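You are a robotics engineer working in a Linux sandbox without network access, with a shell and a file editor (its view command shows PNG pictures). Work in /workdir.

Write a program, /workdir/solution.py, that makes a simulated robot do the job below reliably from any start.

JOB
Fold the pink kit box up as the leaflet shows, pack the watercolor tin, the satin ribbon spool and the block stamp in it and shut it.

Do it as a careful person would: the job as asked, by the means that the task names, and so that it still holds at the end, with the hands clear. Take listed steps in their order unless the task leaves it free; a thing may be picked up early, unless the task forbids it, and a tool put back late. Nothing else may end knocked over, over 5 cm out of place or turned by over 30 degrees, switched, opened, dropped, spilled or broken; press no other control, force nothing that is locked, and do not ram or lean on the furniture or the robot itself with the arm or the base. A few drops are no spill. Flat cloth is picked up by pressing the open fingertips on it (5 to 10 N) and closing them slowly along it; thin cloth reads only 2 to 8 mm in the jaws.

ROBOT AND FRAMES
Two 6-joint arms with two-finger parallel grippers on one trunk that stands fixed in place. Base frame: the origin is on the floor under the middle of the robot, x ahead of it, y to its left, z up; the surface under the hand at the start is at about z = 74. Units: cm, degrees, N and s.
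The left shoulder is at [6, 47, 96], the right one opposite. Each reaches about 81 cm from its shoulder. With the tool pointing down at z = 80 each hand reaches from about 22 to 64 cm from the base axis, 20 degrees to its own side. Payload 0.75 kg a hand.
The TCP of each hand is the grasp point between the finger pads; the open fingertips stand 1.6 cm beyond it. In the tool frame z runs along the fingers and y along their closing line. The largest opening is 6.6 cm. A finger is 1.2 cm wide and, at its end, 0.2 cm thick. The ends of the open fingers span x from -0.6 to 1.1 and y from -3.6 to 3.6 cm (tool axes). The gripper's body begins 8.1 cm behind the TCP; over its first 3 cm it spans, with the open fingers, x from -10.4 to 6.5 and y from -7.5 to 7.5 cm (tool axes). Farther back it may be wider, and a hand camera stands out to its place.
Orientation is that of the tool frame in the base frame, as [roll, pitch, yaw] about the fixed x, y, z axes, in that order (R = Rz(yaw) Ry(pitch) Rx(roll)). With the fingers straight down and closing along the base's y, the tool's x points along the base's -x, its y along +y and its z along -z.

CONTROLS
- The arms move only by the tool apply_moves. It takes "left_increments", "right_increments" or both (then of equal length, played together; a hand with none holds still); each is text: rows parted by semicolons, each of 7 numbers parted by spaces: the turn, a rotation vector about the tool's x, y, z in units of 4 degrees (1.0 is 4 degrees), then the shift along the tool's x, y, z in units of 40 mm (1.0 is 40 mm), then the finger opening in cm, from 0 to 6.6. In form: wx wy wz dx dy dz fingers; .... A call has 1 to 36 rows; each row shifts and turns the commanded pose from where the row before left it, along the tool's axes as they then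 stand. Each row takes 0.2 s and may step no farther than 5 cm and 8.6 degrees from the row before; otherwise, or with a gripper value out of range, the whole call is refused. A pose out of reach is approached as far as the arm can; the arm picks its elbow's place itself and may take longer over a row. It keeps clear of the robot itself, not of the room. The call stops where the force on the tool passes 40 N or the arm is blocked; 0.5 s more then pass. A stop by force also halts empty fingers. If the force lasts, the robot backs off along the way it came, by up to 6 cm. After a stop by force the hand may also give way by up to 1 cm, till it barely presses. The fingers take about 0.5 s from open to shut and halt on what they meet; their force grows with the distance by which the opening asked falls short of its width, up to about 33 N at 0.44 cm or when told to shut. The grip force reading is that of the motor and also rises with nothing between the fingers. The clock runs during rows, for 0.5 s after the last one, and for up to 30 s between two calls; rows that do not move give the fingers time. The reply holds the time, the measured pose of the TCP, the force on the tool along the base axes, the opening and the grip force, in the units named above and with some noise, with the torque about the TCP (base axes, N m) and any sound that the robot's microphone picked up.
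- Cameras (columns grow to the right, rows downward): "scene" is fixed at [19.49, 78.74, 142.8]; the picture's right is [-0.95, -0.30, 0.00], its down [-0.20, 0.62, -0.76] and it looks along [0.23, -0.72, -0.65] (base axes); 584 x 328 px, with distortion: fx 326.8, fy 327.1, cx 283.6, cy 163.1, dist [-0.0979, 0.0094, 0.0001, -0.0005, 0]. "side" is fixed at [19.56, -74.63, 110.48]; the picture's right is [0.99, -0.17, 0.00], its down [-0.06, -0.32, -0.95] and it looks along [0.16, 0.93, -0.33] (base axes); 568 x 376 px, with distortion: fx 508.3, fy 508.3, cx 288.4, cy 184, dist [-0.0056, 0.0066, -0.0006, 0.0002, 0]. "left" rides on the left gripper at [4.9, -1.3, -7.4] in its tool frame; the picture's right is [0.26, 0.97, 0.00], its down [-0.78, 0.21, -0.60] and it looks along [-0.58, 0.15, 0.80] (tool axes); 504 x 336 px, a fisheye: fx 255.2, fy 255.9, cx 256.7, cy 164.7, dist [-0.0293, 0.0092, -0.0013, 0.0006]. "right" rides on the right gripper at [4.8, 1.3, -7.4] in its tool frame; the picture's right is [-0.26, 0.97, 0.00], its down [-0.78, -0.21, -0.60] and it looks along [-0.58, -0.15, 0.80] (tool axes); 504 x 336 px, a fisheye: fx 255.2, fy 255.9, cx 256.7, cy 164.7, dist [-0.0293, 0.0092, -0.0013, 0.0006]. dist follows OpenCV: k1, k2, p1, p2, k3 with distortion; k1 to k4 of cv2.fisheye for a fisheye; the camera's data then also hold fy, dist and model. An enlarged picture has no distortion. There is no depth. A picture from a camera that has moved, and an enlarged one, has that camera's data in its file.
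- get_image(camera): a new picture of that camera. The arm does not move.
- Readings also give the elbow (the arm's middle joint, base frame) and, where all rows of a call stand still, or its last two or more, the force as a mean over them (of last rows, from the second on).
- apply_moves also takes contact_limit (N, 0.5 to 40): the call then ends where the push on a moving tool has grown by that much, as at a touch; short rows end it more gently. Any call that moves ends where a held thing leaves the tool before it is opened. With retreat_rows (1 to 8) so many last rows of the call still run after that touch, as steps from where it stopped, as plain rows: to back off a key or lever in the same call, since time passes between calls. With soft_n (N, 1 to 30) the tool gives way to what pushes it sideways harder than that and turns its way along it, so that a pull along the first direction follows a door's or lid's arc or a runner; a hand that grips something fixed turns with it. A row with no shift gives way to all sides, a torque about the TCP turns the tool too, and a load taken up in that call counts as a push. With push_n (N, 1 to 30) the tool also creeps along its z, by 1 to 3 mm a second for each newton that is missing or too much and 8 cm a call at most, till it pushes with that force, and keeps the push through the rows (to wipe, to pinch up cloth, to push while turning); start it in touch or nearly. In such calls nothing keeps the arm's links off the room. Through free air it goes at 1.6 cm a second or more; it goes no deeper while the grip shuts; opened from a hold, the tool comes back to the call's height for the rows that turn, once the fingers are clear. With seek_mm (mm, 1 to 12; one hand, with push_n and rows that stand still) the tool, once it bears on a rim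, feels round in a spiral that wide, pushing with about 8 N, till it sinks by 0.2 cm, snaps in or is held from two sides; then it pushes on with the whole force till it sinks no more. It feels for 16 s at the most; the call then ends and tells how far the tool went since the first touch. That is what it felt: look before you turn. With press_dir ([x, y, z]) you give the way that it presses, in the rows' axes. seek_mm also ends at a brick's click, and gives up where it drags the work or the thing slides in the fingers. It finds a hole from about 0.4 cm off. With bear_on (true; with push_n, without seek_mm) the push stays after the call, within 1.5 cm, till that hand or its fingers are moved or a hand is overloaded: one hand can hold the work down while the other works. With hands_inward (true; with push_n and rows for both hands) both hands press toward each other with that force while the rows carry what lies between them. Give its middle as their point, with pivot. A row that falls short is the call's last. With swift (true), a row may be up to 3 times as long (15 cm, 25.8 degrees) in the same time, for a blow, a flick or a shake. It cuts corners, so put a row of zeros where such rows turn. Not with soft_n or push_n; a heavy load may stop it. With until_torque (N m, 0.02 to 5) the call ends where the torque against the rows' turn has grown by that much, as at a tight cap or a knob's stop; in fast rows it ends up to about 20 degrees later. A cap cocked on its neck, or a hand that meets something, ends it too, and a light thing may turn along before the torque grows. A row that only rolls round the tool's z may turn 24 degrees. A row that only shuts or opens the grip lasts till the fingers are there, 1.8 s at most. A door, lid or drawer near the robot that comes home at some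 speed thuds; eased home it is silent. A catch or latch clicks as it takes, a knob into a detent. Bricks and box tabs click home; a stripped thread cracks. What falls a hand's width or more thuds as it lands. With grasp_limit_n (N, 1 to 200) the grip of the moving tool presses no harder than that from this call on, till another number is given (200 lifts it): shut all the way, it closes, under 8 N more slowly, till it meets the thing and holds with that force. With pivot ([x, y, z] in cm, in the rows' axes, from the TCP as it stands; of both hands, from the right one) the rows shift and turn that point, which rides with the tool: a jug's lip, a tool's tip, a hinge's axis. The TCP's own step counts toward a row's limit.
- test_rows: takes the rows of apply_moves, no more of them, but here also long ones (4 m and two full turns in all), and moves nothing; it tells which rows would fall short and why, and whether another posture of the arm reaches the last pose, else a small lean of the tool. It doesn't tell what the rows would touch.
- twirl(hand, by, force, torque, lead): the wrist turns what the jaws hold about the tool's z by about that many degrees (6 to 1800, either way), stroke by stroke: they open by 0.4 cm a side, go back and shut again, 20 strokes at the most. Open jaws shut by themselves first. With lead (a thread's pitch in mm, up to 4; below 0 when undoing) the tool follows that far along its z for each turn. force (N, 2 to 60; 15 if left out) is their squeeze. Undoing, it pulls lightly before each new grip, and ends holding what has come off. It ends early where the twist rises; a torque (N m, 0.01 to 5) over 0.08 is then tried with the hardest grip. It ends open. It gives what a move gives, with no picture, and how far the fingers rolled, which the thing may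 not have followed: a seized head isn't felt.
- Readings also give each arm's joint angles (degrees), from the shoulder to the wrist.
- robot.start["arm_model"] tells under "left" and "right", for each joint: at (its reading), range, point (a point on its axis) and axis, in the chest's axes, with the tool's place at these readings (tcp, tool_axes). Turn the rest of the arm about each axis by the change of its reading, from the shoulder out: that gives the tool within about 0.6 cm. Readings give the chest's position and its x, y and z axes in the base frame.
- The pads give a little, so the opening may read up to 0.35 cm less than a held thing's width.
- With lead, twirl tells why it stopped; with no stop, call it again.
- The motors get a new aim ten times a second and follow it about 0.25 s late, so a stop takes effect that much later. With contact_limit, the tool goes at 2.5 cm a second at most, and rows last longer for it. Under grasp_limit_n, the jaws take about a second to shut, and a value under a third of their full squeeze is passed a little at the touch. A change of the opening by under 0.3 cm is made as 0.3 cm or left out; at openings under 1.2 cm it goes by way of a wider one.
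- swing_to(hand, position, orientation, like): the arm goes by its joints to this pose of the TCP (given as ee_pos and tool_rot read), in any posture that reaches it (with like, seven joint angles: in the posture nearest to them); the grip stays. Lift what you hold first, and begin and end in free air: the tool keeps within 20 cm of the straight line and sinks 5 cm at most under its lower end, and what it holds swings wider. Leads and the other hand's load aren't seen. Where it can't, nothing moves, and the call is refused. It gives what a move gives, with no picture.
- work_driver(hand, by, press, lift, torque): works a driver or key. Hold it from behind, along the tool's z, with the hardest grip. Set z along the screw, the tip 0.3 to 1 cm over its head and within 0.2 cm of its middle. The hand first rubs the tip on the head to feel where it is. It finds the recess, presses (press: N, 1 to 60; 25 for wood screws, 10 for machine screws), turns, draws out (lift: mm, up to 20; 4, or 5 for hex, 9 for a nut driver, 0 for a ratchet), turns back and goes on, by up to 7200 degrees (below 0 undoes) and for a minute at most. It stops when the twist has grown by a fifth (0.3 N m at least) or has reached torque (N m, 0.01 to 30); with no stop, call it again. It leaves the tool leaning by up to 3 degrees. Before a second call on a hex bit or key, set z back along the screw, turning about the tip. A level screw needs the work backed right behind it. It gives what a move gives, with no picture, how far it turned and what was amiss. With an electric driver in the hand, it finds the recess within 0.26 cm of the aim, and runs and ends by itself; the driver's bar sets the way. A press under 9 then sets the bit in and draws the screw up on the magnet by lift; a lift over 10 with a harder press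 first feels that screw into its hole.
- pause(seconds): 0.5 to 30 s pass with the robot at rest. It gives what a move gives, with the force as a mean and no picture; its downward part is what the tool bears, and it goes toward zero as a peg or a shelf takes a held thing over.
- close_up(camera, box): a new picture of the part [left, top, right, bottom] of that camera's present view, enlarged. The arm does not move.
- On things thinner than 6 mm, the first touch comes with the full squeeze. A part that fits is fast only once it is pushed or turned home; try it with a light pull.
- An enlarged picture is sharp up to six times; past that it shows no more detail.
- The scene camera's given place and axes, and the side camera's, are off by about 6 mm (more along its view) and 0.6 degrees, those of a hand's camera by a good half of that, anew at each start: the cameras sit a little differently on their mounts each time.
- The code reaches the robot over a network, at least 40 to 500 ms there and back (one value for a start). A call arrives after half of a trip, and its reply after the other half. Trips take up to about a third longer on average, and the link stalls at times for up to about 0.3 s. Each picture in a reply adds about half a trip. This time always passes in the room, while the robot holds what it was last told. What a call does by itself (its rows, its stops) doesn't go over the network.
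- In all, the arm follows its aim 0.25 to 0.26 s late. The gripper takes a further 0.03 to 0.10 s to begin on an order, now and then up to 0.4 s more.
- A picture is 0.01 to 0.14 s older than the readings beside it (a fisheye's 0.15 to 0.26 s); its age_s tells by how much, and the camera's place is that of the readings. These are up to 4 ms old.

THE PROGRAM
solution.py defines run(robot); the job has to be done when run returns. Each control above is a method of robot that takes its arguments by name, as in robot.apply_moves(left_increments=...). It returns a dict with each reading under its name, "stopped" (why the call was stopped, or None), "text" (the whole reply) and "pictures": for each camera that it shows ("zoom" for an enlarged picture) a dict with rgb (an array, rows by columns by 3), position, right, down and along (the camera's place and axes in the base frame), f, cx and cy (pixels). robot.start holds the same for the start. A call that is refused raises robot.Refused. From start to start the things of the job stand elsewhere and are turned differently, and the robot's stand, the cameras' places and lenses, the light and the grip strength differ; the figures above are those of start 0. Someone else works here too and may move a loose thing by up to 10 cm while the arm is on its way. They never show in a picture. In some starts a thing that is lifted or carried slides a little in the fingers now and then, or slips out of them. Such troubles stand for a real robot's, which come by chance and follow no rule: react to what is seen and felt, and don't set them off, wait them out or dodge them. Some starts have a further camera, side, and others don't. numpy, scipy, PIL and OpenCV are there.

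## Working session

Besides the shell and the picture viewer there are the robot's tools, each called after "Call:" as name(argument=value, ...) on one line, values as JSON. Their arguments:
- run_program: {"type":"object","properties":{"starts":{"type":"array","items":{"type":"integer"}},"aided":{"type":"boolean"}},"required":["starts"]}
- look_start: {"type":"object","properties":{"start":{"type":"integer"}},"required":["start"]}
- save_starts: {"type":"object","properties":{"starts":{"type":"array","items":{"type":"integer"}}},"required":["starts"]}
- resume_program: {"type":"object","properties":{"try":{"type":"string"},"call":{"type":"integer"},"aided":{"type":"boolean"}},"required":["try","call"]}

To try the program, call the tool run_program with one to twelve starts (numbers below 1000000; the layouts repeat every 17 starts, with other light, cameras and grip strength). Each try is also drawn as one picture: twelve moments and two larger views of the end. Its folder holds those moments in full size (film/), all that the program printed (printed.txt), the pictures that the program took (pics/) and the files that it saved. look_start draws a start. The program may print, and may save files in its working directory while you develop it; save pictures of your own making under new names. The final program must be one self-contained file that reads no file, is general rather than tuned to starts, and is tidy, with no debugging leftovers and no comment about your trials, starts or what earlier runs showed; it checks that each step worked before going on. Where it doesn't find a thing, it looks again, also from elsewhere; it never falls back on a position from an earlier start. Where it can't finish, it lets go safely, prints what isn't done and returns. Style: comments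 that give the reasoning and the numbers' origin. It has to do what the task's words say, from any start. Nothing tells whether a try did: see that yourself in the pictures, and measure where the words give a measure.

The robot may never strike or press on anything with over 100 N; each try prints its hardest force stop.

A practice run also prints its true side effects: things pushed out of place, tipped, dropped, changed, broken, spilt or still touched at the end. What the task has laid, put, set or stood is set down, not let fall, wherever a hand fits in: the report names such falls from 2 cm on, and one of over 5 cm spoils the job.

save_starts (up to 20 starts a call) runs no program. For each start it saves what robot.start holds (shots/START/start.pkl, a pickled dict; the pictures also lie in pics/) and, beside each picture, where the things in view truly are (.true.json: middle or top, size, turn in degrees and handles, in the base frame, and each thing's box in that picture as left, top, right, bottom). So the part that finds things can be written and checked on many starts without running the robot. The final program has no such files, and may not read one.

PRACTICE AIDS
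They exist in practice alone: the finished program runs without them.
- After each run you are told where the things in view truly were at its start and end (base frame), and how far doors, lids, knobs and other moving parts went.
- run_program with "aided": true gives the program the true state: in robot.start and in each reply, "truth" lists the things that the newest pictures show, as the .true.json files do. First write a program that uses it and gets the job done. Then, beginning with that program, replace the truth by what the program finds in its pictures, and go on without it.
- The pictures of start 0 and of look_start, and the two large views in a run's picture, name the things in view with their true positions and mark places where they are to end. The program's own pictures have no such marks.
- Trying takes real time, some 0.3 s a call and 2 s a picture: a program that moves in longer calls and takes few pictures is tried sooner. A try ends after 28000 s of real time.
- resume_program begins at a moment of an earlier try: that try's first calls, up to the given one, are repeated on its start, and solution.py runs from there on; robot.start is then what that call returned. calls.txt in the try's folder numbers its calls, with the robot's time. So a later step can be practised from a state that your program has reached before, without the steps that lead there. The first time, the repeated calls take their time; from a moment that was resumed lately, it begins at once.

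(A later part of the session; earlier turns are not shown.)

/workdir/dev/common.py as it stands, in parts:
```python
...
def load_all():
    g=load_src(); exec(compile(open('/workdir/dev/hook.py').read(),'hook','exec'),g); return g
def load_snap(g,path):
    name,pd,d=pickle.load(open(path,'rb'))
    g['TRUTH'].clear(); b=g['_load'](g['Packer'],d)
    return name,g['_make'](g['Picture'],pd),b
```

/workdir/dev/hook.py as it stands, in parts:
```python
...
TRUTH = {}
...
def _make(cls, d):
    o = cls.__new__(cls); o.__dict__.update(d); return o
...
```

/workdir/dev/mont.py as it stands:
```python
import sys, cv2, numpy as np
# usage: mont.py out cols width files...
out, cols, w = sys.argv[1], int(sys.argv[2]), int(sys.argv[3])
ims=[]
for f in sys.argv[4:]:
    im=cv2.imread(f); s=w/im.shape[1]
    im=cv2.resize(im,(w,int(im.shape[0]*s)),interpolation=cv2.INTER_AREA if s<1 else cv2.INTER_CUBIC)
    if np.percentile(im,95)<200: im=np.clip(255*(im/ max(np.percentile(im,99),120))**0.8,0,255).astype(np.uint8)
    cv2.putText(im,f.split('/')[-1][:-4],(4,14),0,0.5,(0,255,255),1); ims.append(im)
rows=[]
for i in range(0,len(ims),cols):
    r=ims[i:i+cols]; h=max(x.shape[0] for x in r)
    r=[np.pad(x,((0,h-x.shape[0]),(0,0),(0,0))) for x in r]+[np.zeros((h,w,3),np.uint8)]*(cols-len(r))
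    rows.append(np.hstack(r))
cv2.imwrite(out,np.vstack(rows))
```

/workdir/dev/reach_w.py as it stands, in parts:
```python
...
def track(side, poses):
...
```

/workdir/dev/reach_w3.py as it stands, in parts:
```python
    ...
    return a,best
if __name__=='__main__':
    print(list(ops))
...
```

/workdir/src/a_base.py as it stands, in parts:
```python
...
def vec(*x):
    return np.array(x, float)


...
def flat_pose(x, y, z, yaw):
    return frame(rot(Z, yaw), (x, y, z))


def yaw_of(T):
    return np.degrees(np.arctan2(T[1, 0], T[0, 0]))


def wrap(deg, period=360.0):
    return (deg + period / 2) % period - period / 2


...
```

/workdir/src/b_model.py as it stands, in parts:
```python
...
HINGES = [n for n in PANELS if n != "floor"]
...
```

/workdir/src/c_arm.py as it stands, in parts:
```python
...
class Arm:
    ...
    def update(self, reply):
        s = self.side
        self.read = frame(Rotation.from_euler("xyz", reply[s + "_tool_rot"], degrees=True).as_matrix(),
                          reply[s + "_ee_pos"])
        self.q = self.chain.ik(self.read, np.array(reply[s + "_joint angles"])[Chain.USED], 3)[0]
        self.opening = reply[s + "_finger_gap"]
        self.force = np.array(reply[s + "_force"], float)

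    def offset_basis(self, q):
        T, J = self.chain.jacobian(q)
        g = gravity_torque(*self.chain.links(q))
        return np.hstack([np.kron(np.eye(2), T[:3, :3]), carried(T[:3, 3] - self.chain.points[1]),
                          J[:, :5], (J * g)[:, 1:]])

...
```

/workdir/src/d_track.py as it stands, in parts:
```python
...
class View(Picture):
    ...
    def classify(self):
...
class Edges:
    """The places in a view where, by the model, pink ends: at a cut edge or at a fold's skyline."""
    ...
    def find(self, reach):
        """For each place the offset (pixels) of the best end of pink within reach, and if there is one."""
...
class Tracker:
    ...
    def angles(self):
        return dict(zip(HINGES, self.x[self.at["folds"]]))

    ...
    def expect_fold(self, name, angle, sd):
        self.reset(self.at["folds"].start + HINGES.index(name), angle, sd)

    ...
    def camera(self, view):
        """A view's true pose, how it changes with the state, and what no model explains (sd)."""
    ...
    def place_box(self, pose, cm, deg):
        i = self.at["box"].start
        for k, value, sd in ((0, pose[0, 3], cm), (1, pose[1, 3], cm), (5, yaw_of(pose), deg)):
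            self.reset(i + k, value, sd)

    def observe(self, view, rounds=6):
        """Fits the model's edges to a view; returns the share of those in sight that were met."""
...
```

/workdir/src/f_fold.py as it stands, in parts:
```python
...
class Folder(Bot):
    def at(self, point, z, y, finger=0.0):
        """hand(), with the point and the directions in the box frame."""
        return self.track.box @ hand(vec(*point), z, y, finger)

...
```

```bash
cd /workdir && cat src/g_pack.py dev/y1.py dev/hook.py dev/dry.py dev/common.py dev/body.py dev/v0.py dev/v1.py
```

```text
# ---------------------------------------------------------------- packing

# Places on the box's floor (u, v), with the long sides along v.
# They leave room for the fingers' backs beside each thing, and for wings and flap along the walls.
PACKED = {SPOOL: (3.0, 3.1), STAMP: (3.2, -2.7), TIN: (-3.2, 0.2)}


def grips(name):
    """Ways to hold a thing: lean, the way it leans, width in the jaws, tool pose in the thing's frame."""
    length, width, _ = SIZE[name]
    for turn in range(0, 360, {TIN: 180, SPOOL: 20, STAMP: 90}[name]):
        way, across = rot(Z, turn)[:, :2].T
        for lean in (0, 8, 20, 30, 40):
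            for s in (-1, 1):
                end = 0.25 * Z - 0.7 * np.tan(np.radians(lean)) * way       # the pads' middle is on the thing's
                yield lean, turn, length if turn % 180 == 90 else width, hand(end, leaning(lean, way), s * across)


class Packer(Folder):
    def strain(self, arm, pose):
        """A cost for the arm's posture at this pose: stretched, near a joint's end, or with the
        wrist straight, where it would spin. Infinite where the pose is out of easy reach."""
        away = apply(pose, (0, 0, -20)) - arm.chain.points[1]
        twist, azimuth = lean_and_twist(pose[:3, :3])[3], np.degrees(np.arctan2(away[1], away[0]))
        if np.linalg.norm(away) > 58 or abs(twist) > 140:
            return np.inf
        s = arm.chain.axes[0, 2]
        q, miss = arm.chain.ik(pose, (s * azimuth, 30, 80, 0, 60, np.clip(s * (azimuth - twist), -170, 170)), 12)
        if miss > 0.1 or not (q[1] < 68 and 12 < q[4] < 115 and abs(q[3]) < 85 and abs(q[5]) < 160):
            return np.inf
        return max(45 - q[2], 0) / 10 + max(35 - q[4], 0) / 10 + abs(q[5]) / 90

    def check_grip(self, arm, width):
        if abs(arm.opening - width + 0.1) > 0.45:
            raise Slipped("the fingers hold nothing of that width")

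    def box_distance(self, point):
        u, v, _ = apply(inv(self.track.box), point)
        return np.hypot(max(abs(u) - SIDE_U, 0), max(-WALL_V - v, 0))

    def carry_thing(self, arm, name, grip, width, goal):
        """Picks a thing up and sets it down at goal. It travels low, and rises only to pass a wall."""
        start, end = self.things[name] @ grip, goal @ grip
        self.play(Path(arm).over(shifted(start, 4 * Z), 10, gap=min(width + 2.5, OPEN)).wait(1))
        self.settle(arm, shifted(start, 2 * Z))
        self.play(Path(arm).to(start, 4).wait(1))
        self.play(Path(arm).grip(0, 7), free=False, grasp_limit_n=18)
        self.check_grip(arm, width)
        p = Path(arm).by(2.4 * Z, 6)
        way = np.linspace(0, 1, 30)[:, None] * (start - end)[:3, 3]
        clear = [d for d in way if self.box_distance(end[:3, 3] + d) > SIZE[name][0] / 2 + 2.5]
        if clear:
            p.to(shifted(end, clear[0] * (1, 1, 0) + 2.4 * Z), 16, 50)
        if self.box_distance(end[:3, 3]) == 0:
            self.play(p.wait(1), carrying=True)
            self.check_grip(arm, width)
            p = Path(arm).by(5.2 * Z, 18).to(shifted(end, 7.4 * Z), 20, 42).wait(1)
        self.play(p.to(shifted(end, 1.0 * Z), 14).to(shifted(end, -0.05 * Z), 2).wait(1), free=False, carrying=True)
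        self.check_grip(arm, width)
        self.play(Path(arm).grip(width + 0.7, 4).by(9 * Z, 8), grasp_limit_n=200)

    def pack(self, arm, name):
        u, v = PACKED[name]
        for _ in range(5):
            self.locate(name)
            if self.box_distance(self.things[name][:3, 3]) == 0:
                return
            options = []
            for lean, turn, width, grip in grips(name):
                goal = self.track.box @ flat_pose(u, v, HALF, -90 - turn)
                if lean <= 8 and width == SIZE[name][1]:
                    cost = sum(self.strain(arm, T @ grip) for T in (self.things[name], goal))
                    options.append((cost + lean / 15, grip, width, goal))
            cost, *best = min(options, key=lambda o: o[0])
            if cost == np.inf:
                self.draw_near(arm, name)
                continue
            try:
                self.carry_thing(arm, name, *best)
            except Slipped:
                self.play(Path(arm).grip(arm.opening + 0.7, 2).by(8 * Z, 8), grasp_limit_n=200)

    def draw_near(self, arm, name):
        """Shut fingertips press on a thing's top and draw it toward the shoulder."""
        top = self.things[name][:3, 3] + SIZE[name][2] * Z
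        way = unit((arm.chain.points[1] - top) * (1, 1, 0))
        far = np.linalg.norm(arm.chain.points[1, :2] - top[:2])
        poses = [hand(top, leaning(lean, way), y) for lean in (10, 20, 30, 40, 50) for y in (way, -way)]
        pose = min(poses, key=lambda T: self.strain(arm, T) + self.strain(arm, shifted(T, 10 * way)))
        self.play(Path(arm).over(shifted(pose, 2 * Z), 10, gap=0).wait(1))
        self.settle(arm, shifted(pose, 0.5 * Z))
        p = Path(arm).to(pose, 1.5).to(pose, push=-5 * Z, rows=3)
        p.to(shifted(pose, np.clip(far - 56, 3, 12) * way), 5, push=2 * way - 5 * Z).wait(1)
        self.play(p.to(p.pose, rows=2).by(8 * Z))
CAM = 'side'
class Dev(Packer):
    def note(self, *words):
        if 'DRY' in globals(): return
        if words[1] is None: return print('  ', words[0], *np.round(words[2:], 2), tr().split('tilt')[1] if words[0] == 'at' else '')
        pts = [[u, v, z] for u in (-13, 13) for v in (-16, 14) for z in (0, 10)]
        if words[1] in ('flap', 'wingL', 'wingR', 'lid', 'back'): pts = [[u, v, z] for u in (-14, 14) for v in (-9, 30) for z in (0, 18)]
        if words[1] == 'lid': pts = [[u, v, z] for u in (-10, 10) for v in (-11, 11) for z in (0, 16)]
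        snap(self, CAM if words[1] == 'lid' and CAM in self.first else 'scene', words[0], pts); print('  ', *words, tr())
    def locate(self, name):
        if 'DRY' in globals():
            self.things = {TIN: flat_pose(62.1, -23.8, 74, 171), SPOOL: flat_pose(41.2, -23.2, 74, 93), STAMP: flat_pose(38.3, -32.3, 74, -90)}
            if name in self.__dict__.setdefault('seen', []): self.things[name] = self.track.box
            self.seen.append(name); return
        keep(self, 'scene', self.picture('scene'), 'loc'); snap(self, 'right', 'loc'); sync(self, False); self.things = {k: flat_pose(*TRUTH[k]['centre'][:2], 74, TRUTH[k]['yaw']) for k in SIZE}
def begin(robot, truth=None):
    b = Dev(robot)
    if 'DRY' in globals(): t = dict(centre=[39, 5], yaw=0)
    else: _truth(robot.start); t = TRUTH['pink kit box']
    b.track.x[b.track.at['box']] = [*t['centre'][:2], TABLE_Z + HALF, 0, 0, t['yaw']]
    if 'DRY' not in globals(): sync(b, False)
    for s, a in b.arms.items(): a.mount = seat_camera(a, b.first[s])
    for n in b.first: b.track.observe(n, b.first[n])
    return b
def calibrate(b):
    def H(p, z, y): return hand(vec(*p) + (39, 5, 74), vec(*z), vec(*y))
    L = [H((-4, 16, 16), (0, 0, -1), (0, 1, 0)), H((2, 14, 10), (0.3, -0.3, -1), (-1, 0.5, 0)), H((-6, 22, 12), (-0.3, 0.1, -1), (0, 1, 0)), H((-2, 14, 10), (0.1, -0.4, -1), (1, 0.1, 0))]
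    R = [H((-6, -14, 16), (0, 0.2, -1), (0, 1, 0)), H((-4, -14, 10), (0, 0.3, -1), (1, 0.5, 0)), H((0, -12, 12), (0.3, 0.5, -1), (0, 1, 0)), H((-2, -12, 10), (0.1, 0.4, -1), (-1, 0.1, 0))]
    for l, r in zip(L, R):
        b.play(Path(b.left).to(l).wait(1), Path(b.right).to(r).wait(1))
        b.look('left'), b.look('right')
def park(b, arm, v=18, z=14):
    s = 1 if arm is b.left else -1
    b.play(Path(arm).over(b.at((-2, s * v, z), leaning(20, s * Y), b.closing(arm)), z))
def plan(b):
    L, R = b.left, b.right
    def drag():
        for _ in range(2):
            b.slide(flat_pose(39, 5, TABLE_Z + HALF, 0)); sync(b); print(tr()); b.look('left'); b.look('right')
            d, a = gap_between(b.track.box, flat_pose(39, 5, TABLE_Z + HALF, 0))
            if d < 1 and a < 3: break
    def pinch(arm, name, shift, lean, y, press=15):
        for _ in range(3):
            ok = b.pinch_up(arm, name, shift, lean, y, press); b.track.expect_fold(name, 20, 4); sync(b); b.look(arm.side)
            if ok or 'DRY' in globals(): break
    def pinches():
        park(b, R, 20); pinch(L, 'sideR', 3, leaning(8, Y), X); pinch(L, 'sideL', 3, leaning(8, Y), X)
        park(b, L); pinch(R, 'inner', 0, leaning(8, -X), Y)
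    def sides():
        b.hold(R, (0, -5.5), 27)
        for n in ('sideR', 'sideL'):
            sync(b); b.fold_over(L, n, 4, leaning(22, Y), X, 157)
        park(b, L); b.let_go(R); park(b, R); sync(b); b.look('left'); b.look('right')
    def ears():
        b.hold(L, (0, 5), 33)
        for n in ('frontearR', 'frontearL'):
            sync(b); b.fold_ear(R, n)
        sync(b); b.look('right')
    def front():
        b.raise_front(R); b.track.expect_fold('front', 47, 5); b.track.expect_fold('rim', 8, 5); b.track.expect_fold('inner', 22, 5); sync(b)
    def roll():
        b.roll_in(R); print('latched', b.seat_tabs(R))
        for n, a in (('front', 90), ('rim', 81), ('inner', 98)): b.track.expect_fold(n, a, 1)
        sync(b)
    def backears():
        sync(b); b.let_go(L); park(b, L); b.hold_front(R); b.carry(R, flat_pose(41, 5, TABLE_Z + HALF, 0))
        for n in ('backearR', 'backearL'):
            sync(b); b.fold_ear(L, n)
        sync(b); b.look('left')
    def back():
        b.raise_back(L, R, 17.8); sync(b); b.look('left')
    def wings():
        for n in ('wingL', 'wingR'): b.bend_wing(L, n); sync(b)
        b.bend_flap(L); sync(b)
    def wings2():
        b.play(Path(R).to(R.wish, push=-16 * Z, rows=3), free=False)
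        for n in ('wingR', 'wingL'): sync(b); b.fold_over(L, n, 2.1, leaning(0, Y), X, 163)
        sync(b)
    def lift():
        b.raise_back(L, R, 11.5); sync(b)
        b.play(Path(L).by(10 * Z)); b.carry(R, flat_pose(40, -3, TABLE_Z + HALF, 0))
        b.play(Path(R).to(R.wish, rows=2).grip(3, 3).by(6 * Z)); sync(b)
    def pack():
        for n in PACKED:
            b.pack(R, n)
            if 'DRY' not in globals(): print(n, TRUTH[n]['centre'], TRUTH[n]['yaw'], tr())
    def shut():
        sync(b); b.shut_lid(L, R); b.note('shut', 'lid'); b.call('pause', seconds=10); b.note('shut', 'lid')
    return [('cal', lambda: calibrate(b)), ('drag', drag), ('pinches', pinches), ('sides', sides), ('ears', ears), ('front', front), ('roll', roll),
            ('backears', backears), ('back', back), ('wings', wings), ('wings2', wings2), ('lift', lift), ('pack', pack), ('shut', shut)]
def run(robot):
    b = restore(Dev, robot, *FROM) if FROM else begin(robot)
    stages(b, plan(b), FROM and FROM[1], TO)


# ======== development harness ========
import pickle as _pk, os as _os, glob as _gl, time as _tm
np.set_printoptions(linewidth=200, suppress=True, precision=2)
TRUTH = {}
SHORT = {'left side': 'sideL', 'right side': 'sideR', 'left front ear': 'frontearL', 'right front ear': 'frontearR',
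         'left back ear': 'backearL', 'right back ear': 'backearR', 'front wall': 'front', 'wall top': 'rim',
         'inner wall': 'inner', 'back wall': 'back', 'lid': 'lid', 'left lid wing': 'wingL', 'right lid wing': 'wingR', 'lid flap': 'flap'}
def _truth(reply):
    if reply.get('truth'):
        for t in TRUTH.values(): t['old'] = True
        for t in reply['truth']:
            n = t['name']; TRUTH[SHORT.get(n[13:], n) if n.startswith('pink kit box ') else n] = t
_said = {}
def _news(n):
    v = TRUTH[n]['now']
    if abs(v - _said.get(n, 0)) < 0.7: return False
    _said[n] = v; return True
def tr(*names):
    b = TRUTH.get('pink kit box')
    return ('box %s %s tilt %s ' % (b['centre'], b['yaw'], b['tilt']) if b else '') + ' '.join('%s=%s%s' % (n, TRUTH[n]['now'], '?' * ('old' in TRUTH[n])) for n in HINGES if n in TRUTH and _news(n))
_call = Bot.call
def _dev_call(self, name, **kw):
    r = _call(self, name, **kw); _truth(r); self.ncall = getattr(self, 'ncall', 0) + 1
    self.time = r.get('time_s', getattr(self, 'time', 0))
    for line in r.get('text', '').split('\n'):
        if name not in ('get_image', 'close_up') and line and not re.match('left|right|chest|time_s|stopped', line): print('   [%d] %s' % (self.ncall, line[:150]))
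    if r.get('stopped'): print('   [%d] STOP %s' % (self.ncall, r['stopped'][:90]), r.get('left_force'), r.get('right_force'))
    return r
Bot.call = _dev_call
def _dump(b):
    d = {k: v for k, v in b.__dict__.items() if k not in ('robot', 'arms', 'left', 'right', 'track', 'first')}
    arms = {s: {k: (v.__dict__ if k == 'chain' else v) for k, v in a.__dict__.items()} for s, a in b.arms.items()}
    return dict(bot=d, arms=arms, track={k: v for k, v in b.track.__dict__.items() if k != 'arms'}, first={k: v.__dict__ for k, v in b.first.items()}, truth=dict(TRUTH))
def _make(cls, d):
    o = cls.__new__(cls); o.__dict__.update(d); return o
def _load(cls, s, robot=None):
    b = _make(cls, s['bot']); b.robot = robot; b.heard = ''
    b.arms = {k: _make(Arm, dict(v, chain=_make(Chain, v['chain']))) for k, v in s['arms'].items()}
    b.left, b.right = b.arms['left'], b.arms['right']
    b.track = _make(Tracker, dict(s['track'], arms=b.arms)); b.first = {k: _make(Picture, v) for k, v in s['first'].items()}
    TRUTH.update(s['truth'])
    return b
def mark(b, name):
    _pk.dump(_dump(b), open('st_%s.pkl' % name, 'wb')); print('MARK %s call %d t=%.1f' % (name, getattr(b, 'ncall', 0), getattr(b, 'time', 0)), tr())
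def restore(cls, robot, run, name):
    b = _load(cls, _pk.load(open('/workdir/runs/%s/st_%s.pkl' % (run, name), 'rb')), robot); return b
def tip_in_box(b, arm, finger=0.0):
    return apply(inv(b.track.box) @ arm.true(), TIP + finger * Y)
def snap(b, name, label, pts=None):
    pts = [[u, v, z] for u in (-15, 15) for v in (-15, 15) for z in (0, 9)] if pts is None else pts
    pic = b.picture(name) if name in b.arms else b.zoom(name, apply(b.track.box, pts))
    keep(b, name, pic, label); return pic
def keep(b, name, pic, label):
    _os.makedirs('s', exist_ok=True); f = 's/%03d_%s_%s' % (getattr(b, 'ncall', 0), label, name)
    cv2.imwrite(f + '.png', pic.rgb[..., ::-1])
    d = _dump(b); d['first'] = {}
    _pk.dump((name, pic.__dict__, d), open(f + '.pkl', 'wb'))
_restore0 = restore
def restore(cls, robot, run, name):
    b = _restore0(cls, robot, run, name)
    for a in b.arms.values():
        if not hasattr(a, 'load'): a.load, a.lead = np.zeros(6), np.zeros(6)
    return b

def sync(b, picture=True):
    """Box pose and folds from the truth."""
    if 'DRY' in globals(): return
    if picture:
        late = b.track.angles['inner'] > 80
        keep(b, 'scene', b.zoom('scene', apply(b.track.box, [[u, v, z] for u in (-16, 16) for v in ((6, 34) if late else (-21, 34)) for z in (0, 16 if late else 9)])), 'sync')
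    for n in HINGES:
        if n in TRUTH and 'old' not in TRUTH[n]: b.track.expect_fold(n, TRUTH[n]['now'], 0.3)
    t = TRUTH['pink kit box']; i = b.track.at['box'].start; yaw = t['yaw']
    for n in ('lid', 'inner', 'back'):
        if n in TRUTH and 'old' not in TRUTH[n]:
            d = np.array(TRUTH[n]['centre'][:2]) - t['centre'][:2]
            if np.linalg.norm(d) > 10:
                y2 = wrap(np.degrees(np.arctan2(d[1], d[0])) - 90, 180); yaw = np.clip(y2, yaw - 0.5, yaw + 0.5); break
    for k, v, sd in ((0, t['centre'][0], 0.05), (1, t['centre'][1], 0.05), (5, yaw, 0.3)): b.track.reset(i + k, v, sd)
def stages(b, steps, first=None, last=None):
    names = [n for n, _ in steps]
    for n, f in steps[(names.index(first) + 1 if first else 0):(names.index(last) + 1 if last else None)]:
        try: f()
        except Trouble as e:
            if 'DRY' in globals(): raise
            print('TROUBLE', n, str(e)[:100], tr())
            for a in b.arms.values(): print('  ', a.side, 'tip', tip_in_box(b, a), 'gap', a.opening, 'F', a.force, 'q', np.round(a.q))
            for c in b.first: snap(b, c, 'trouble')
            return
        mark(b, n)
"""Dry run of solution.py: perfect arms, no pictures. Reports reach use and clearances."""
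import sys, os, pickle, inspect, numpy as np
sys.path.insert(0, '/workdir/dev'); from body import *
from scipy.spatial import cKDTree
os.makedirs('/tmp/dry', exist_ok=True); os.chdir('/tmp/dry')
g = {'__name__': 'dry'}; exec(compile(open('/workdir/solution.py').read(), 'solution.py', 'exec'), g)
Bot, Arm, apply = g['Bot'], g['Arm'], g['apply']
stat = {'t': 0, 'calls': 0}
SHEET = {}; SWEPT = {}
for n, p in g['PANELS'].items():
    lo, hi = p.outline.min(0), p.outline.max(0)
    P = np.stack(np.meshgrid(*[np.linspace(a + .01, b - .01, int((b - a) / 0.7) + 2) for a, b in zip(lo, hi)]), -1).reshape(-1, 2)
    P = P[g['in_polygon'](p.outline, P)]; SHEET[n] = np.c_[P, 0 * P[:, 0]]
def cloud(a):
    T = a.true(); pts = a.chain.links(a.q)[1]
    return apply(T, BODY), apply(T, fingers(a.gap)), np.linspace(pts[2], pts[4], 12)
def play(self, *paths, free=True, **kw):
    n = max(len(p.rows) for p in paths); stat['t'] += n * 0.2 + 0.8; stat['calls'] += 1
    where = '/'.join('%s:%d' % (f.function, f.lineno) for f in inspect.stack()[1:3][::-1])
    for p in paths: p.wait(n - len(p.rows))
    fr = g['panel_frames'](self.track.angles); names = sum([[k] * len(v) for k, v in SHEET.items()], [])
    box = cKDTree(np.vstack([apply(self.track.box @ fr[k], v) for k, v in SHEET.items()]))
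    worst = {}
    def flag(key, value, limit, text):
        if value < limit and value < worst.get(key, (1e9,))[0]: worst[key] = (value, text)
    for i in range(n):
        for p in paths:
            a = p.arm; q0 = a.q_wish.copy()
            try: a.row(*p.rows[i])
            except g['Trouble'] as e: print('  XX', where, 'row', i, e, np.round(a.q)); raise
            a.q = a.q_wish.copy(); a.read = a.chain.fk(a.q); a.opening = a.gap
            t = '%s row %d/%d q %s' % (a.side, i, n, np.round(a.q))
            flag('limit', np.minimum(a.q - a.chain.lo, a.chain.hi - a.q).min(), 4, t); flag('elbow', a.q[2], 30, t); flag('step', -np.abs(a.q - q0).max(), -22, t)
            body, fing, fore = cloud(a)
            SWEPT.setdefault((where.split(':')[0], a.side), []).append(apply(g['inv'](self.track.box), np.vstack([body, fing] + [fore + 3 * d for d in np.vstack([np.eye(3), -np.eye(3)])])))
            flag('table', body[:, 2].min() - 74, 2, t)
            flag('platform', np.hypot(np.maximum(body[:, 0] - 17, 0), np.maximum(body[:, 2] - 83, 0)).min(), 2, t)
            d, k = box.query(body); flag('box', d.min(), 1.2, names[k[d.argmin()]] + ' ' + t)
        (b1, f1, e1), (b2, f2, e2) = cloud(self.left), cloud(self.right)
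        h1, h2 = np.vstack([b1, f1]), np.vstack([b2, f2]); t2 = cKDTree(h2)
        flag('hands', min(t2.query(h1)[0].min(), t2.query(e1)[0].min() - 3, cKDTree(h1).query(e2)[0].min() - 3), 3, 'row %d/%d' % (i, n))
    for k, (v, t) in worst.items(): print('  !! %s %s %.1f %s' % (where, k, v, t))
    return {}
Bot.play = play
Bot.look = lambda *a, **k: (1, 0)
Bot.settle = lambda self, arm, pose=None, **k: pose is None or play(self, g['Path'](arm).to(pose))
Bot.call = lambda *a, **k: {}
g['snap'] = lambda *a, **k: None; g['mark'] = lambda *a, **k: None; g['DRY'] = True
class R: start = None
if len(sys.argv) > 1: R.start = pickle.load(open('/workdir/shots/%s/start.pkl' % sys.argv[1], 'rb'))
g['print'] = lambda *a, **k: None
try: g['run'](R()); print('dry ok: %d moves, %.0f s' % (stat['calls'], stat['t']))
except g['Trouble'] as e: print('dry trouble', e)
pickle.dump(SWEPT, open('/tmp/dry/swept.pkl', 'wb'))
import sys, json, pickle, glob, os
sys.path.insert(0,'/workdir')
def load_src(upto=None):
    g={}
    for f in sorted(glob.glob('/workdir/src/*.py')):
        exec(compile(open(f).read(),f,'exec'),g)
        if upto and upto in f: break
    return g
import cv2, numpy as np
def load_pic(path,Picture):
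    path=path[:-4] if path.endswith('.png') else path
    d=json.load(open(path+'.json')); d['rgb']=cv2.imread(path+'.png')[...,::-1].copy()
    return Picture(d)
def truth_of(s):
    T={}
    for c in ['scene','left','right','side']:
        f=f'/workdir/shots/{s}/pics/000_{c}.true.json'
        if os.path.exists(f):
            for t in json.load(open(f))['things']: T[t['name']]=t
    return T
def start_of(s): return pickle.load(open(f'/workdir/shots/{s}/start.pkl','rb'))
def load_all():
    g=load_src(); exec(compile(open('/workdir/dev/hook.py').read(),'hook','exec'),g); return g
def load_snap(g,path):
    name,pd,d=pickle.load(open(path,'rb'))
    g['TRUTH'].clear(); b=g['_load'](g['Packer'],d)
    return name,g['_make'](g['Picture'],pd),b
"""Point model of a hand and arm for offline clearance checks."""
import numpy as np
def grid(lo, hi, step=1.0):
    ax = [np.linspace(a, b, max(2, int((b - a) / step) + 1)) for a, b in zip(lo, hi)]
    P = np.stack(np.meshgrid(*ax), -1).reshape(-1, 3)
    return P[((P == lo) | (P == hi)).any(1)]
BODY = np.vstack([grid((-3.3, -7.5, -11), (3.3, 7.5, -8.1)), grid((-10.4, -2.3, -12.5), (-3, 2.3, -8.1)), grid((3, -2.6, -9), (6.5, 2.6, -6.2)), grid((-3.2, -3.2, -23), (3.2, 3.2, -11), 1.5)])
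def fingers(gap):
    out = []
    for s in (-1, 1):
        for d in np.linspace(0, 9.7, 12):
            e = min(d, 5.5)
            out += [(x, s * (gap / 2 + t), 1.6 - d) for x in (-0.15 - 0.36 * e, 0.33, 0.81 + 0.21 * e) for t in (0, 0.2 + 0.4 * e)]
    return np.array(out)
from common import *
import time
g=load_src(); globals().update({k:v for k,v in g.items() if not k.startswith('__')})
np.set_printoptions(precision=2,suppress=True,linewidth=200)
class R: pass
for s in range(17):
    R.start=start_of(s); T=truth_of(s)['pink kit box']; b=Bot(R); t0=time.time()
    for side,a in b.arms.items(): a.mount=seat_camera(a,b.first[side])
    o=[]; res={n:b.track.search(v) for n,v in b.first.items()}
    for n,(p,sc) in res.items(): o.append('%s %.2f (%.1f %.1f %.0f)'%(n[:2],sc,p[0,3]-T['centre'][0],p[1,3]-T['centre'][1],wrap(yaw_of(p)-T['yaw'])) if p is not None else n+' -')
    p=max(res.values(),key=lambda r:r[1])[0]; b.track.x[b.track.at['box']][2]=74.14; b.track.place_box(p,2,4)
    t1=time.time(); sh=[b.track.observe(b.first[n]) for n in ('scene','side','left','right')]
    p=b.track.box
    print(s,' '.join(o),np.array(sh),'err %.2f %.2f %.1f'%(p[0,3]-T['centre'][0],p[1,3]-T['centre'][1],wrap(yaw_of(p)-T['yaw'])),'%.1fs %.1fs'%(t1-t0,time.time()-t1))
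from common import *
import time
g=load_src(); globals().update({k:v for k,v in g.items() if not k.startswith('__')})
np.set_printoptions(precision=2,suppress=True,linewidth=200)
class R: pass
for s in range(17):
    R.start=start_of(s); TT=truth_of(s); b=Bot(R)
    for side,a in b.arms.items(): a.mount=seat_camera(a,b.first[side])
    p=max((b.track.search(v) for v in b.first.values()),key=lambda r:r[1])[0]; b.track.x[b.track.at['box']][2]=74.14; b.track.place_box(p,2,4)
    for n in ('scene','side','left','right'): b.track.observe(b.first[n])
    o=[]; t0=time.time()
    for name in SIZE:
        t=TT[name]; w=name.split()[-1]
        for n in ('right','left','scene','side'):
            v=b.first[n]; sc,p=find_thing(name,v,b.track.camera(v)[0],vec(48,-10,74),34)
            e=9 if p is None else np.linalg.norm(p[:2,3]-t['centre'][:2])
            w+=' %.2f'%sc+('(%.1f,%d)'%(e,wrap(yaw_of(p)-t['yaw'],180)*(name!=SPOOL)) if e<3 else '!' if sc else '')
        o.append(w)
    print(s,' | '.join(o),'%.0fs'%(time.time()-t0))
```

```bash
cd /workdir; cat dev/lay.py; python3 dev/lay.py; nproc; free -g
```

```text
from common import *
for s in range(17):
    T=truth_of(s); st=start_of(s)
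    o=[]
    for n,t in T.items():
        if n.startswith('pink kit box '): continue
        o.append('%s %s %s'%(n.split()[-1][:6],t.get('centre',t.get('top'))[:2],t.get('yaw')))
    print(s,'; '.join(o), 'side' in st['pictures'], np.round(st['chest position'],1))
T=truth_of(7)
for n,t in T.items():
    if not n.startswith('pink kit box '): print(t)
0 box [34.3, 12.3] 0.0; tin [30.4, -16.0] 59.0; spool [50.9, -9.7] -133.0; stamp [52.4, -24.3] -85.0 True [ 0. -0. 96.]
1 box [37.3, 11.4] -25.0; tin [34.4, -20.7] 73.0; spool [57.6, -26.6] 1.0; stamp [44.9, -19.6] 173.0 True [-0. -0. 96.]
2 box [40.9, 20.8] 12.0; tin [52.5, -16.2] -168.0; spool [45.8, -6.5] 116.0; stamp [63.5, 11.0] -95.0 True [-0. -0. 96.]
3 box [39.8, 20.7] -6.0; tin [38.8, -8.5] 122.0; spool [57.6, -9.4] -13.0; stamp [33.0, -29.0] 132.0 True [-0. -0. 96.]
4 box [40.0, 17.1] -1.0; tin [35.5, -28.4] -122.0; spool [40.8, -12.3] 35.0; stamp [59.0, -21.4] 18.0 True [ 0.  0. 96.]
5 box [38.0, 11.0] 1.0; tin [38.4, -21.9] 172.0; spool [53.6, -11.0] -19.0; stamp [56.0, -22.8] -151.0 True [ 0. -0. 96.]
6 box [44.5, 13.3] 38.0; tin [35.5, -18.0] 17.0; spool [49.9, -14.1] -163.0; stamp [47.7, -23.1] 162.0 True [ 0.  0. 96.]
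7 box [41.5, 5.9] 18.0; tin [62.1, -23.8] 171.0; spool [41.2, -23.2] 93.0; stamp [38.3, -32.3] -90.0 True [-0. -0. 96.]
8 box [44.2, 10.5] -7.0; tin [56.1, -33.9] -48.0; spool [58.5, -19.9] -115.0; stamp [41.5, -21.3] 42.0 True [ 0.  0. 96.]
9 box [38.5, 2.1] -38.0; tin [35.9, -26.5] -33.0; spool [51.9, -19.0] -34.0; stamp [49.0, -33.3] 159.0 True [ 0.  0. 96.]
10 box [41.7, 11.7] -2.0; tin [53.8, -24.9] -170.0; spool [57.9, -10.7] 66.0; stamp [38.1, -21.1] -156.0 True [-0.  0. 96.]
11 box [42.3, 11.1] -6.0; tin [38.5, -15.5] 76.0; spool [64.0, -24.2] -63.0; stamp [53.9, -21.3] 105.0 True [ 0. -0. 96.]
12 box [39.3, 3.6] 22.0; tin [32.8, -27.0] -84.0; spool [48.8, -31.2] -88.0; stamp [56.1, -22.3] -140.0 True [-0. -0. 96.]
13 box [44.8, 33.3] 11.0; tin [46.3, 6.8] -20.0; spool [40.3, -7.1] 91.0; stamp [64.2, 12.4] -129.0 True [ 0.  0. 96.]
14 box [45.7, 19.5] 28.0; tin [50.4, -6.1] 8.0; spool [57.2, -21.7] 5.0; stamp [42.4, -22.1] -166.0 True [ 0. -0. 96.]
15 box [46.7, 5.1] -16.0; tin [39.5, -32.2] -132.0; spool [33.2, -20.2] 98.0; stamp [57.4, -24.3] 31.0 True [-0.  0. 96.]
16 box [42.6, 11.2] 21.0; tin [67.1, -13.6] -52.0; spool [62.8, -27.3] -5.0; stamp [51.7, -21.3] 140.0 True [ 0.  0. 96.]
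{'name': 'pink kit box', 'centre': [41.5, 5.9, 74.1], 'size': [17.3, 15.3, 0.3], 'yaw': 18.0, 'tilt': 0, 'foot_top_z': [74.0, 74.3], 'box': [213, 182, 299, 224]}
{'name': 'watercolor tin', 'centre': [62.1, -23.8, 74.8], 'size': [10.0, 4.5, 1.6], 'yaw': 171.0, 'tilt': 0, 'foot_top_z': [74.0, 75.6], 'box': [362, 226, 409, 246]}
{'name': 'satin ribbon spool', 'centre': [41.2, -23.2, 74.8], 'size': [5.2, 5.2, 1.6], 'yaw': 93.0, 'tilt': 0, 'foot_top_z': [74.0, 75.6], 'box': [293, 247, 316, 265]}
{'name': 'block stamp', 'centre': [38.3, -32.3, 74.8], 'size': [5.5, 3.6, 1.7], 'yaw': -90.0, 'tilt': 0, 'foot_top_z': [74.0, 75.7], 'box': [299, 270, 326, 294]}
2
               total        used        free      shared  buff/cache   available
Mem:               3           0           3           0           0           3
Swap:              0           0           0
```

```bash
cd /workdir && ls runs | tail -8; ls runs/051*; ls runs/051*/s | head -50; ls runs/*/s/*.pkl | wc -l; python3 dev/mont.py pics/m.png 2 700 shots/13/pics/000_scene.png shots/9/pics/000_scene.png shots/2/pics/000_scene.png shots/0/pics/000_scene.png
```

```text
044_start24
045_start24
046_start24
047_start24
048_start24
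049_start24
050_start24
051_start24
calls.txt
film
film.png
pics
printed.txt
s
solution.py
st_pack.pkl
st_shut.pkl
189_loc_scene.pkl
189_loc_scene.png
190_loc_right.pkl
190_loc_right.png
198_loc_scene.pkl
198_loc_scene.png
199_loc_right.pkl
199_loc_right.png
200_loc_scene.pkl
200_loc_scene.png
201_loc_right.pkl
201_loc_right.png
209_loc_scene.pkl
209_loc_scene.png
210_loc_right.pkl
210_loc_right.png
211_loc_scene.pkl
211_loc_scene.png
212_loc_right.pkl
212_loc_right.png
216_loc_scene.pkl
216_loc_scene.png
217_loc_right.pkl
217_loc_right.png
228_loc_scene.pkl
228_loc_scene.png
229_loc_right.pkl
229_loc_right.png
230_sync_scene.pkl
230_sync_scene.png
235_lid_side.pkl
235_lid_side.png
237_ready_side.pkl
237_ready_side.png
239_tuck_side.pkl
239_tuck_side.png
241_tuck_side.pkl
241_tuck_side.png
243_tuck_side.pkl
243_tuck_side.png
246_home_side.pkl
246_home_side.png
248_shut_side.pkl
248_shut_side.png
250_shut_side.pkl
250_shut_side.png
326
```

View /workdir/pics/m.png

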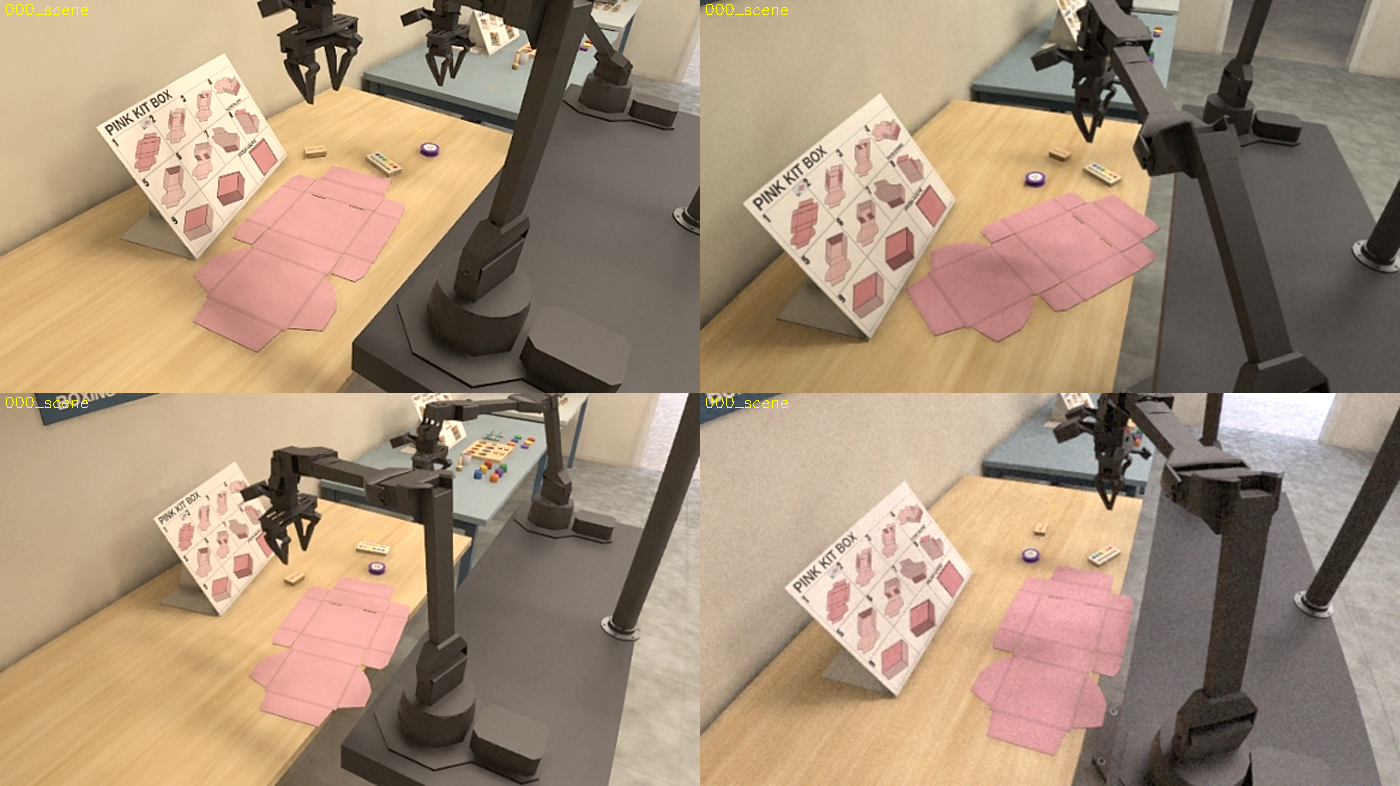

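```bash
cd /workdir && python3 - <<'E'
import re
s=open('dev/hook.py').read()
s=s.replace("b.first = {k: _make(Picture, v) for k, v in s['first'].items()}","b.first = {k: _view(k, v, b) for k, v in s['first'].items()}")
s=s.replace("def _load(cls, s, robot=None):","""def _slim(v):
    return {k: x for k, x in v.__dict__.items() if k not in ('pink', 'tint', 'robot')}
def _view(name, d, b):
    v = _make(View, d); v.name = name; v.classify()
    if name in b.arms and not hasattr(v, 'basis'): a = b.arms[name]; v.read, v.basis = a.read, a.offset_basis(a.q)
    return v
def _load(cls, s, robot=None):""")
s=s.replace("first={k: v.__dict__ for k, v in b.first.items()}","first={k: _slim(v) for k, v in b.first.items()}")
s=s.replace("_pk.dump((name, pic.__dict__, d)","_pk.dump((name, _slim(pic), d)")
open('dev/hook.py','w').write(s)
s=open('dev/common.py').read()
s=s.replace("return name,g['_make'](g['Picture'],pd),b","return name,g['_view'](name,pd,b),b")
open('dev/common.py','w').write(s)
E
ls runs/*/s/*.pkl | sed 's/runs\/\([0-9]*\)_start\([0-9]*\).*_\([a-z]*\)\.pkl/\1 \2 \3/' | sort | uniq -c | awk '{printf "%s:%s:%s=%s ", $2,$3,$4,$1}'
cat > dev/v2.py <<'E'
"""Tracker on recorded views: start from the truth plus noise, report what is left."""
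from common import *
g=load_all(); globals().update({k:v for k,v in g.items() if not k.startswith('__')})
rng=np.random.default_rng(0)
def draw(v,b,path):
    im=v.rgb[...,::-1].copy(); k=2 if im.shape[1]<600 else 1; im=cv2.resize(im,None,fx=k,fy=k,interpolation=cv2.INTER_CUBIC)
    e=Edges(v,b.track.camera(v)[0],b.track.box,b.track.angles); d,f=e.find(1+4*e.sd)
    for p,ok in zip(e.px,f): cv2.circle(im,tuple(np.round(((p+0.5)*k-0.5)*4).astype(int)),6,(0,200,0) if ok else (255,0,0),-1,shift=2)
    cv2.imwrite(path,im)
if __name__=='__main__':
  for i,f in enumerate(sys.argv[1:]):
    name,v,b=load_snap(g,f); t=TRUTH['pink kit box']
    true={n:TRUTH[n]['now'] for n in HINGES if n in TRUTH}
    for n in true: b.track.expect_fold(n,true[n]+rng.normal()*4*(abs(true[n])>3),5 if abs(true[n])>3 else 0.5)
    b.track.place_box(flat_pose(*vec(*t['centre'][:2])+rng.normal(size=2)*0.4,0,t['yaw']+rng.normal()*1.5),0.6,2)
    sh=b.track.observe(v); p=b.track.box; sd=np.sqrt(np.diag(b.track.cov)[b.track.at['folds']])
    print(f[5:8],os.path.basename(f)[:-4],'%.2f'%sh,'err %.2f %.2f %.1f'%(p[0,3]-t['centre'][0],p[1,3]-t['centre'][1],wrap(yaw_of(p)-t['yaw'])),
      ' '.join('%s %d%+.0f(%.0f)'%(n.replace('ear',''),true[n],b.track.angles[n]-true[n],s) for n,s in zip(HINGES,sd) if n in true and abs(true[n])>3 and s<3.5 and abs(b.track.angles[n]-true[n])>2.5))
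    draw(v,b,'/tmp/v2_%02d.png'%i)
E
cd dev && python3 v2.py ../runs/04[3569]*/s/*sync*.pkl 2>&1 | cut -c1-200 | head -50
```

```text
008:5:left=2 008:5:side=5 010:5:left=1 010:5:scene=5 013:5:side=6 014:5:side=2 015:5:left=1 015:5:right=1 015:5:scene=1 015:5:side=4 018:5:left=1 018:5:right=1 018:5:scene=1 018:5:side=2 019:5:side=2 020:7:scene=13 021:7:scene=5 022:7:scene=16 023:7:scene=11 024:7:scene=13 025:7:scene=17 026:7:scene=1 027:7:scene=2 028:12:scene=13 028:26:scene=2 029:26:scene=2 030:24:scene=14 030:26:scene=4 030:29:scene=14 031:24:scene=22 031:29:scene=7 032:24:scene=2 033:24:scene=4 034:24:scene=2 035:24:scene=2 036:24:scene=3 037:24:scene=2 038:24:left=2 038:24:scene=1 040:24:scene=1 041:24:scene=2 042:24:left=1 042:24:right=1 042:24:scene=7 042:24:side=1 043:24:scene=11 044:24:left=1 044:24:right=1 044:24:scene=10 044:24:side=1 045:24:scene=14 046:24:scene=11 047:24:scene=4 047:24:side=8 048:24:scene=1 048:24:side=7 049:24:right=3 049:24:scene=4 050:24:left=1 050:24:right=1 050:24:scene=2 050:24:side=1 051:24:right=7 051:24:scene=8 051:24:side=8 ns/ 116_sync_scene 0.98 err -0.09 0.06 -0.1 
ns/ 123_sync_scene 0.93 err -0.01 0.05 -0.5 
ns/ 129_sync_scene 0.93 err -0.02 0.10 -0.1 
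ns/ 135_sync_scene 0.98 err -0.01 0.02 -0.2 
ns/ 148_sync_scene 0.96 err -0.01 0.01 0.0 
ns/ 145_sync_scene 0.90 err -0.04 -0.07 -0.0 
ns/ 151_sync_scene 0.86 err -0.10 -0.08 -0.3 frontR 89-9(3)
ns/ 156_sync_scene 0.90 err -0.03 0.27 0.1 
ns/ 162_sync_scene 0.83 err 0.02 -0.02 -0.4 back 36-35(0) wingL 41+3(3)
ns/ 163_sync_scene 0.84 err 0.04 0.01 -0.3 back 36-35(0) wingL 41+6(3)
ns/ 169_sync_scene 0.70 err -0.09 -0.95 -0.3 sideR 90+8(1) front 90+10(1) wingR 48+6(1) flap 57+4(1)
ns/ 174_sync_scene 0.66 err -0.37 -0.63 0.8 sideL 90+3(1) frontR 89-3(3) front 90+7(1) flap 57-4(1)
ns/ 151_sync_scene 0.86 err -0.05 -0.01 -0.3 sideR 90-5(3) frontR 89-6(3)
ns/ 156_sync_scene 0.91 err -0.01 0.03 -0.2 back 36-3(0)
ns/ 162_sync_scene 0.70 err -0.13 -0.64 0.6 sideR 90+3(1) front 90+7(1) back 36+19(1)
ns/ 164_sync_scene 0.90 err 0.04 0.06 0.8 back 36-35(0)
ns/ 169_sync_scene 0.87 err -0.09 0.11 -0.2 wingL 60+3(1)
ns/ 174_sync_scene 0.90 err -0.06 -0.02 0.9 
ns/ 184_sync_scene 0.45 err 0.14 -0.22 -1.7 
ns/ 188_sync_scene 0.94 err -0.13 0.04 0.3 rim 82-20(3)
```

```bash
cd /workdir && python3 dev/mont.py pics/m.png 3 600 /tmp/v2_0[0245].png /tmp/v2_1[18].png
```

```text
(no output)
```

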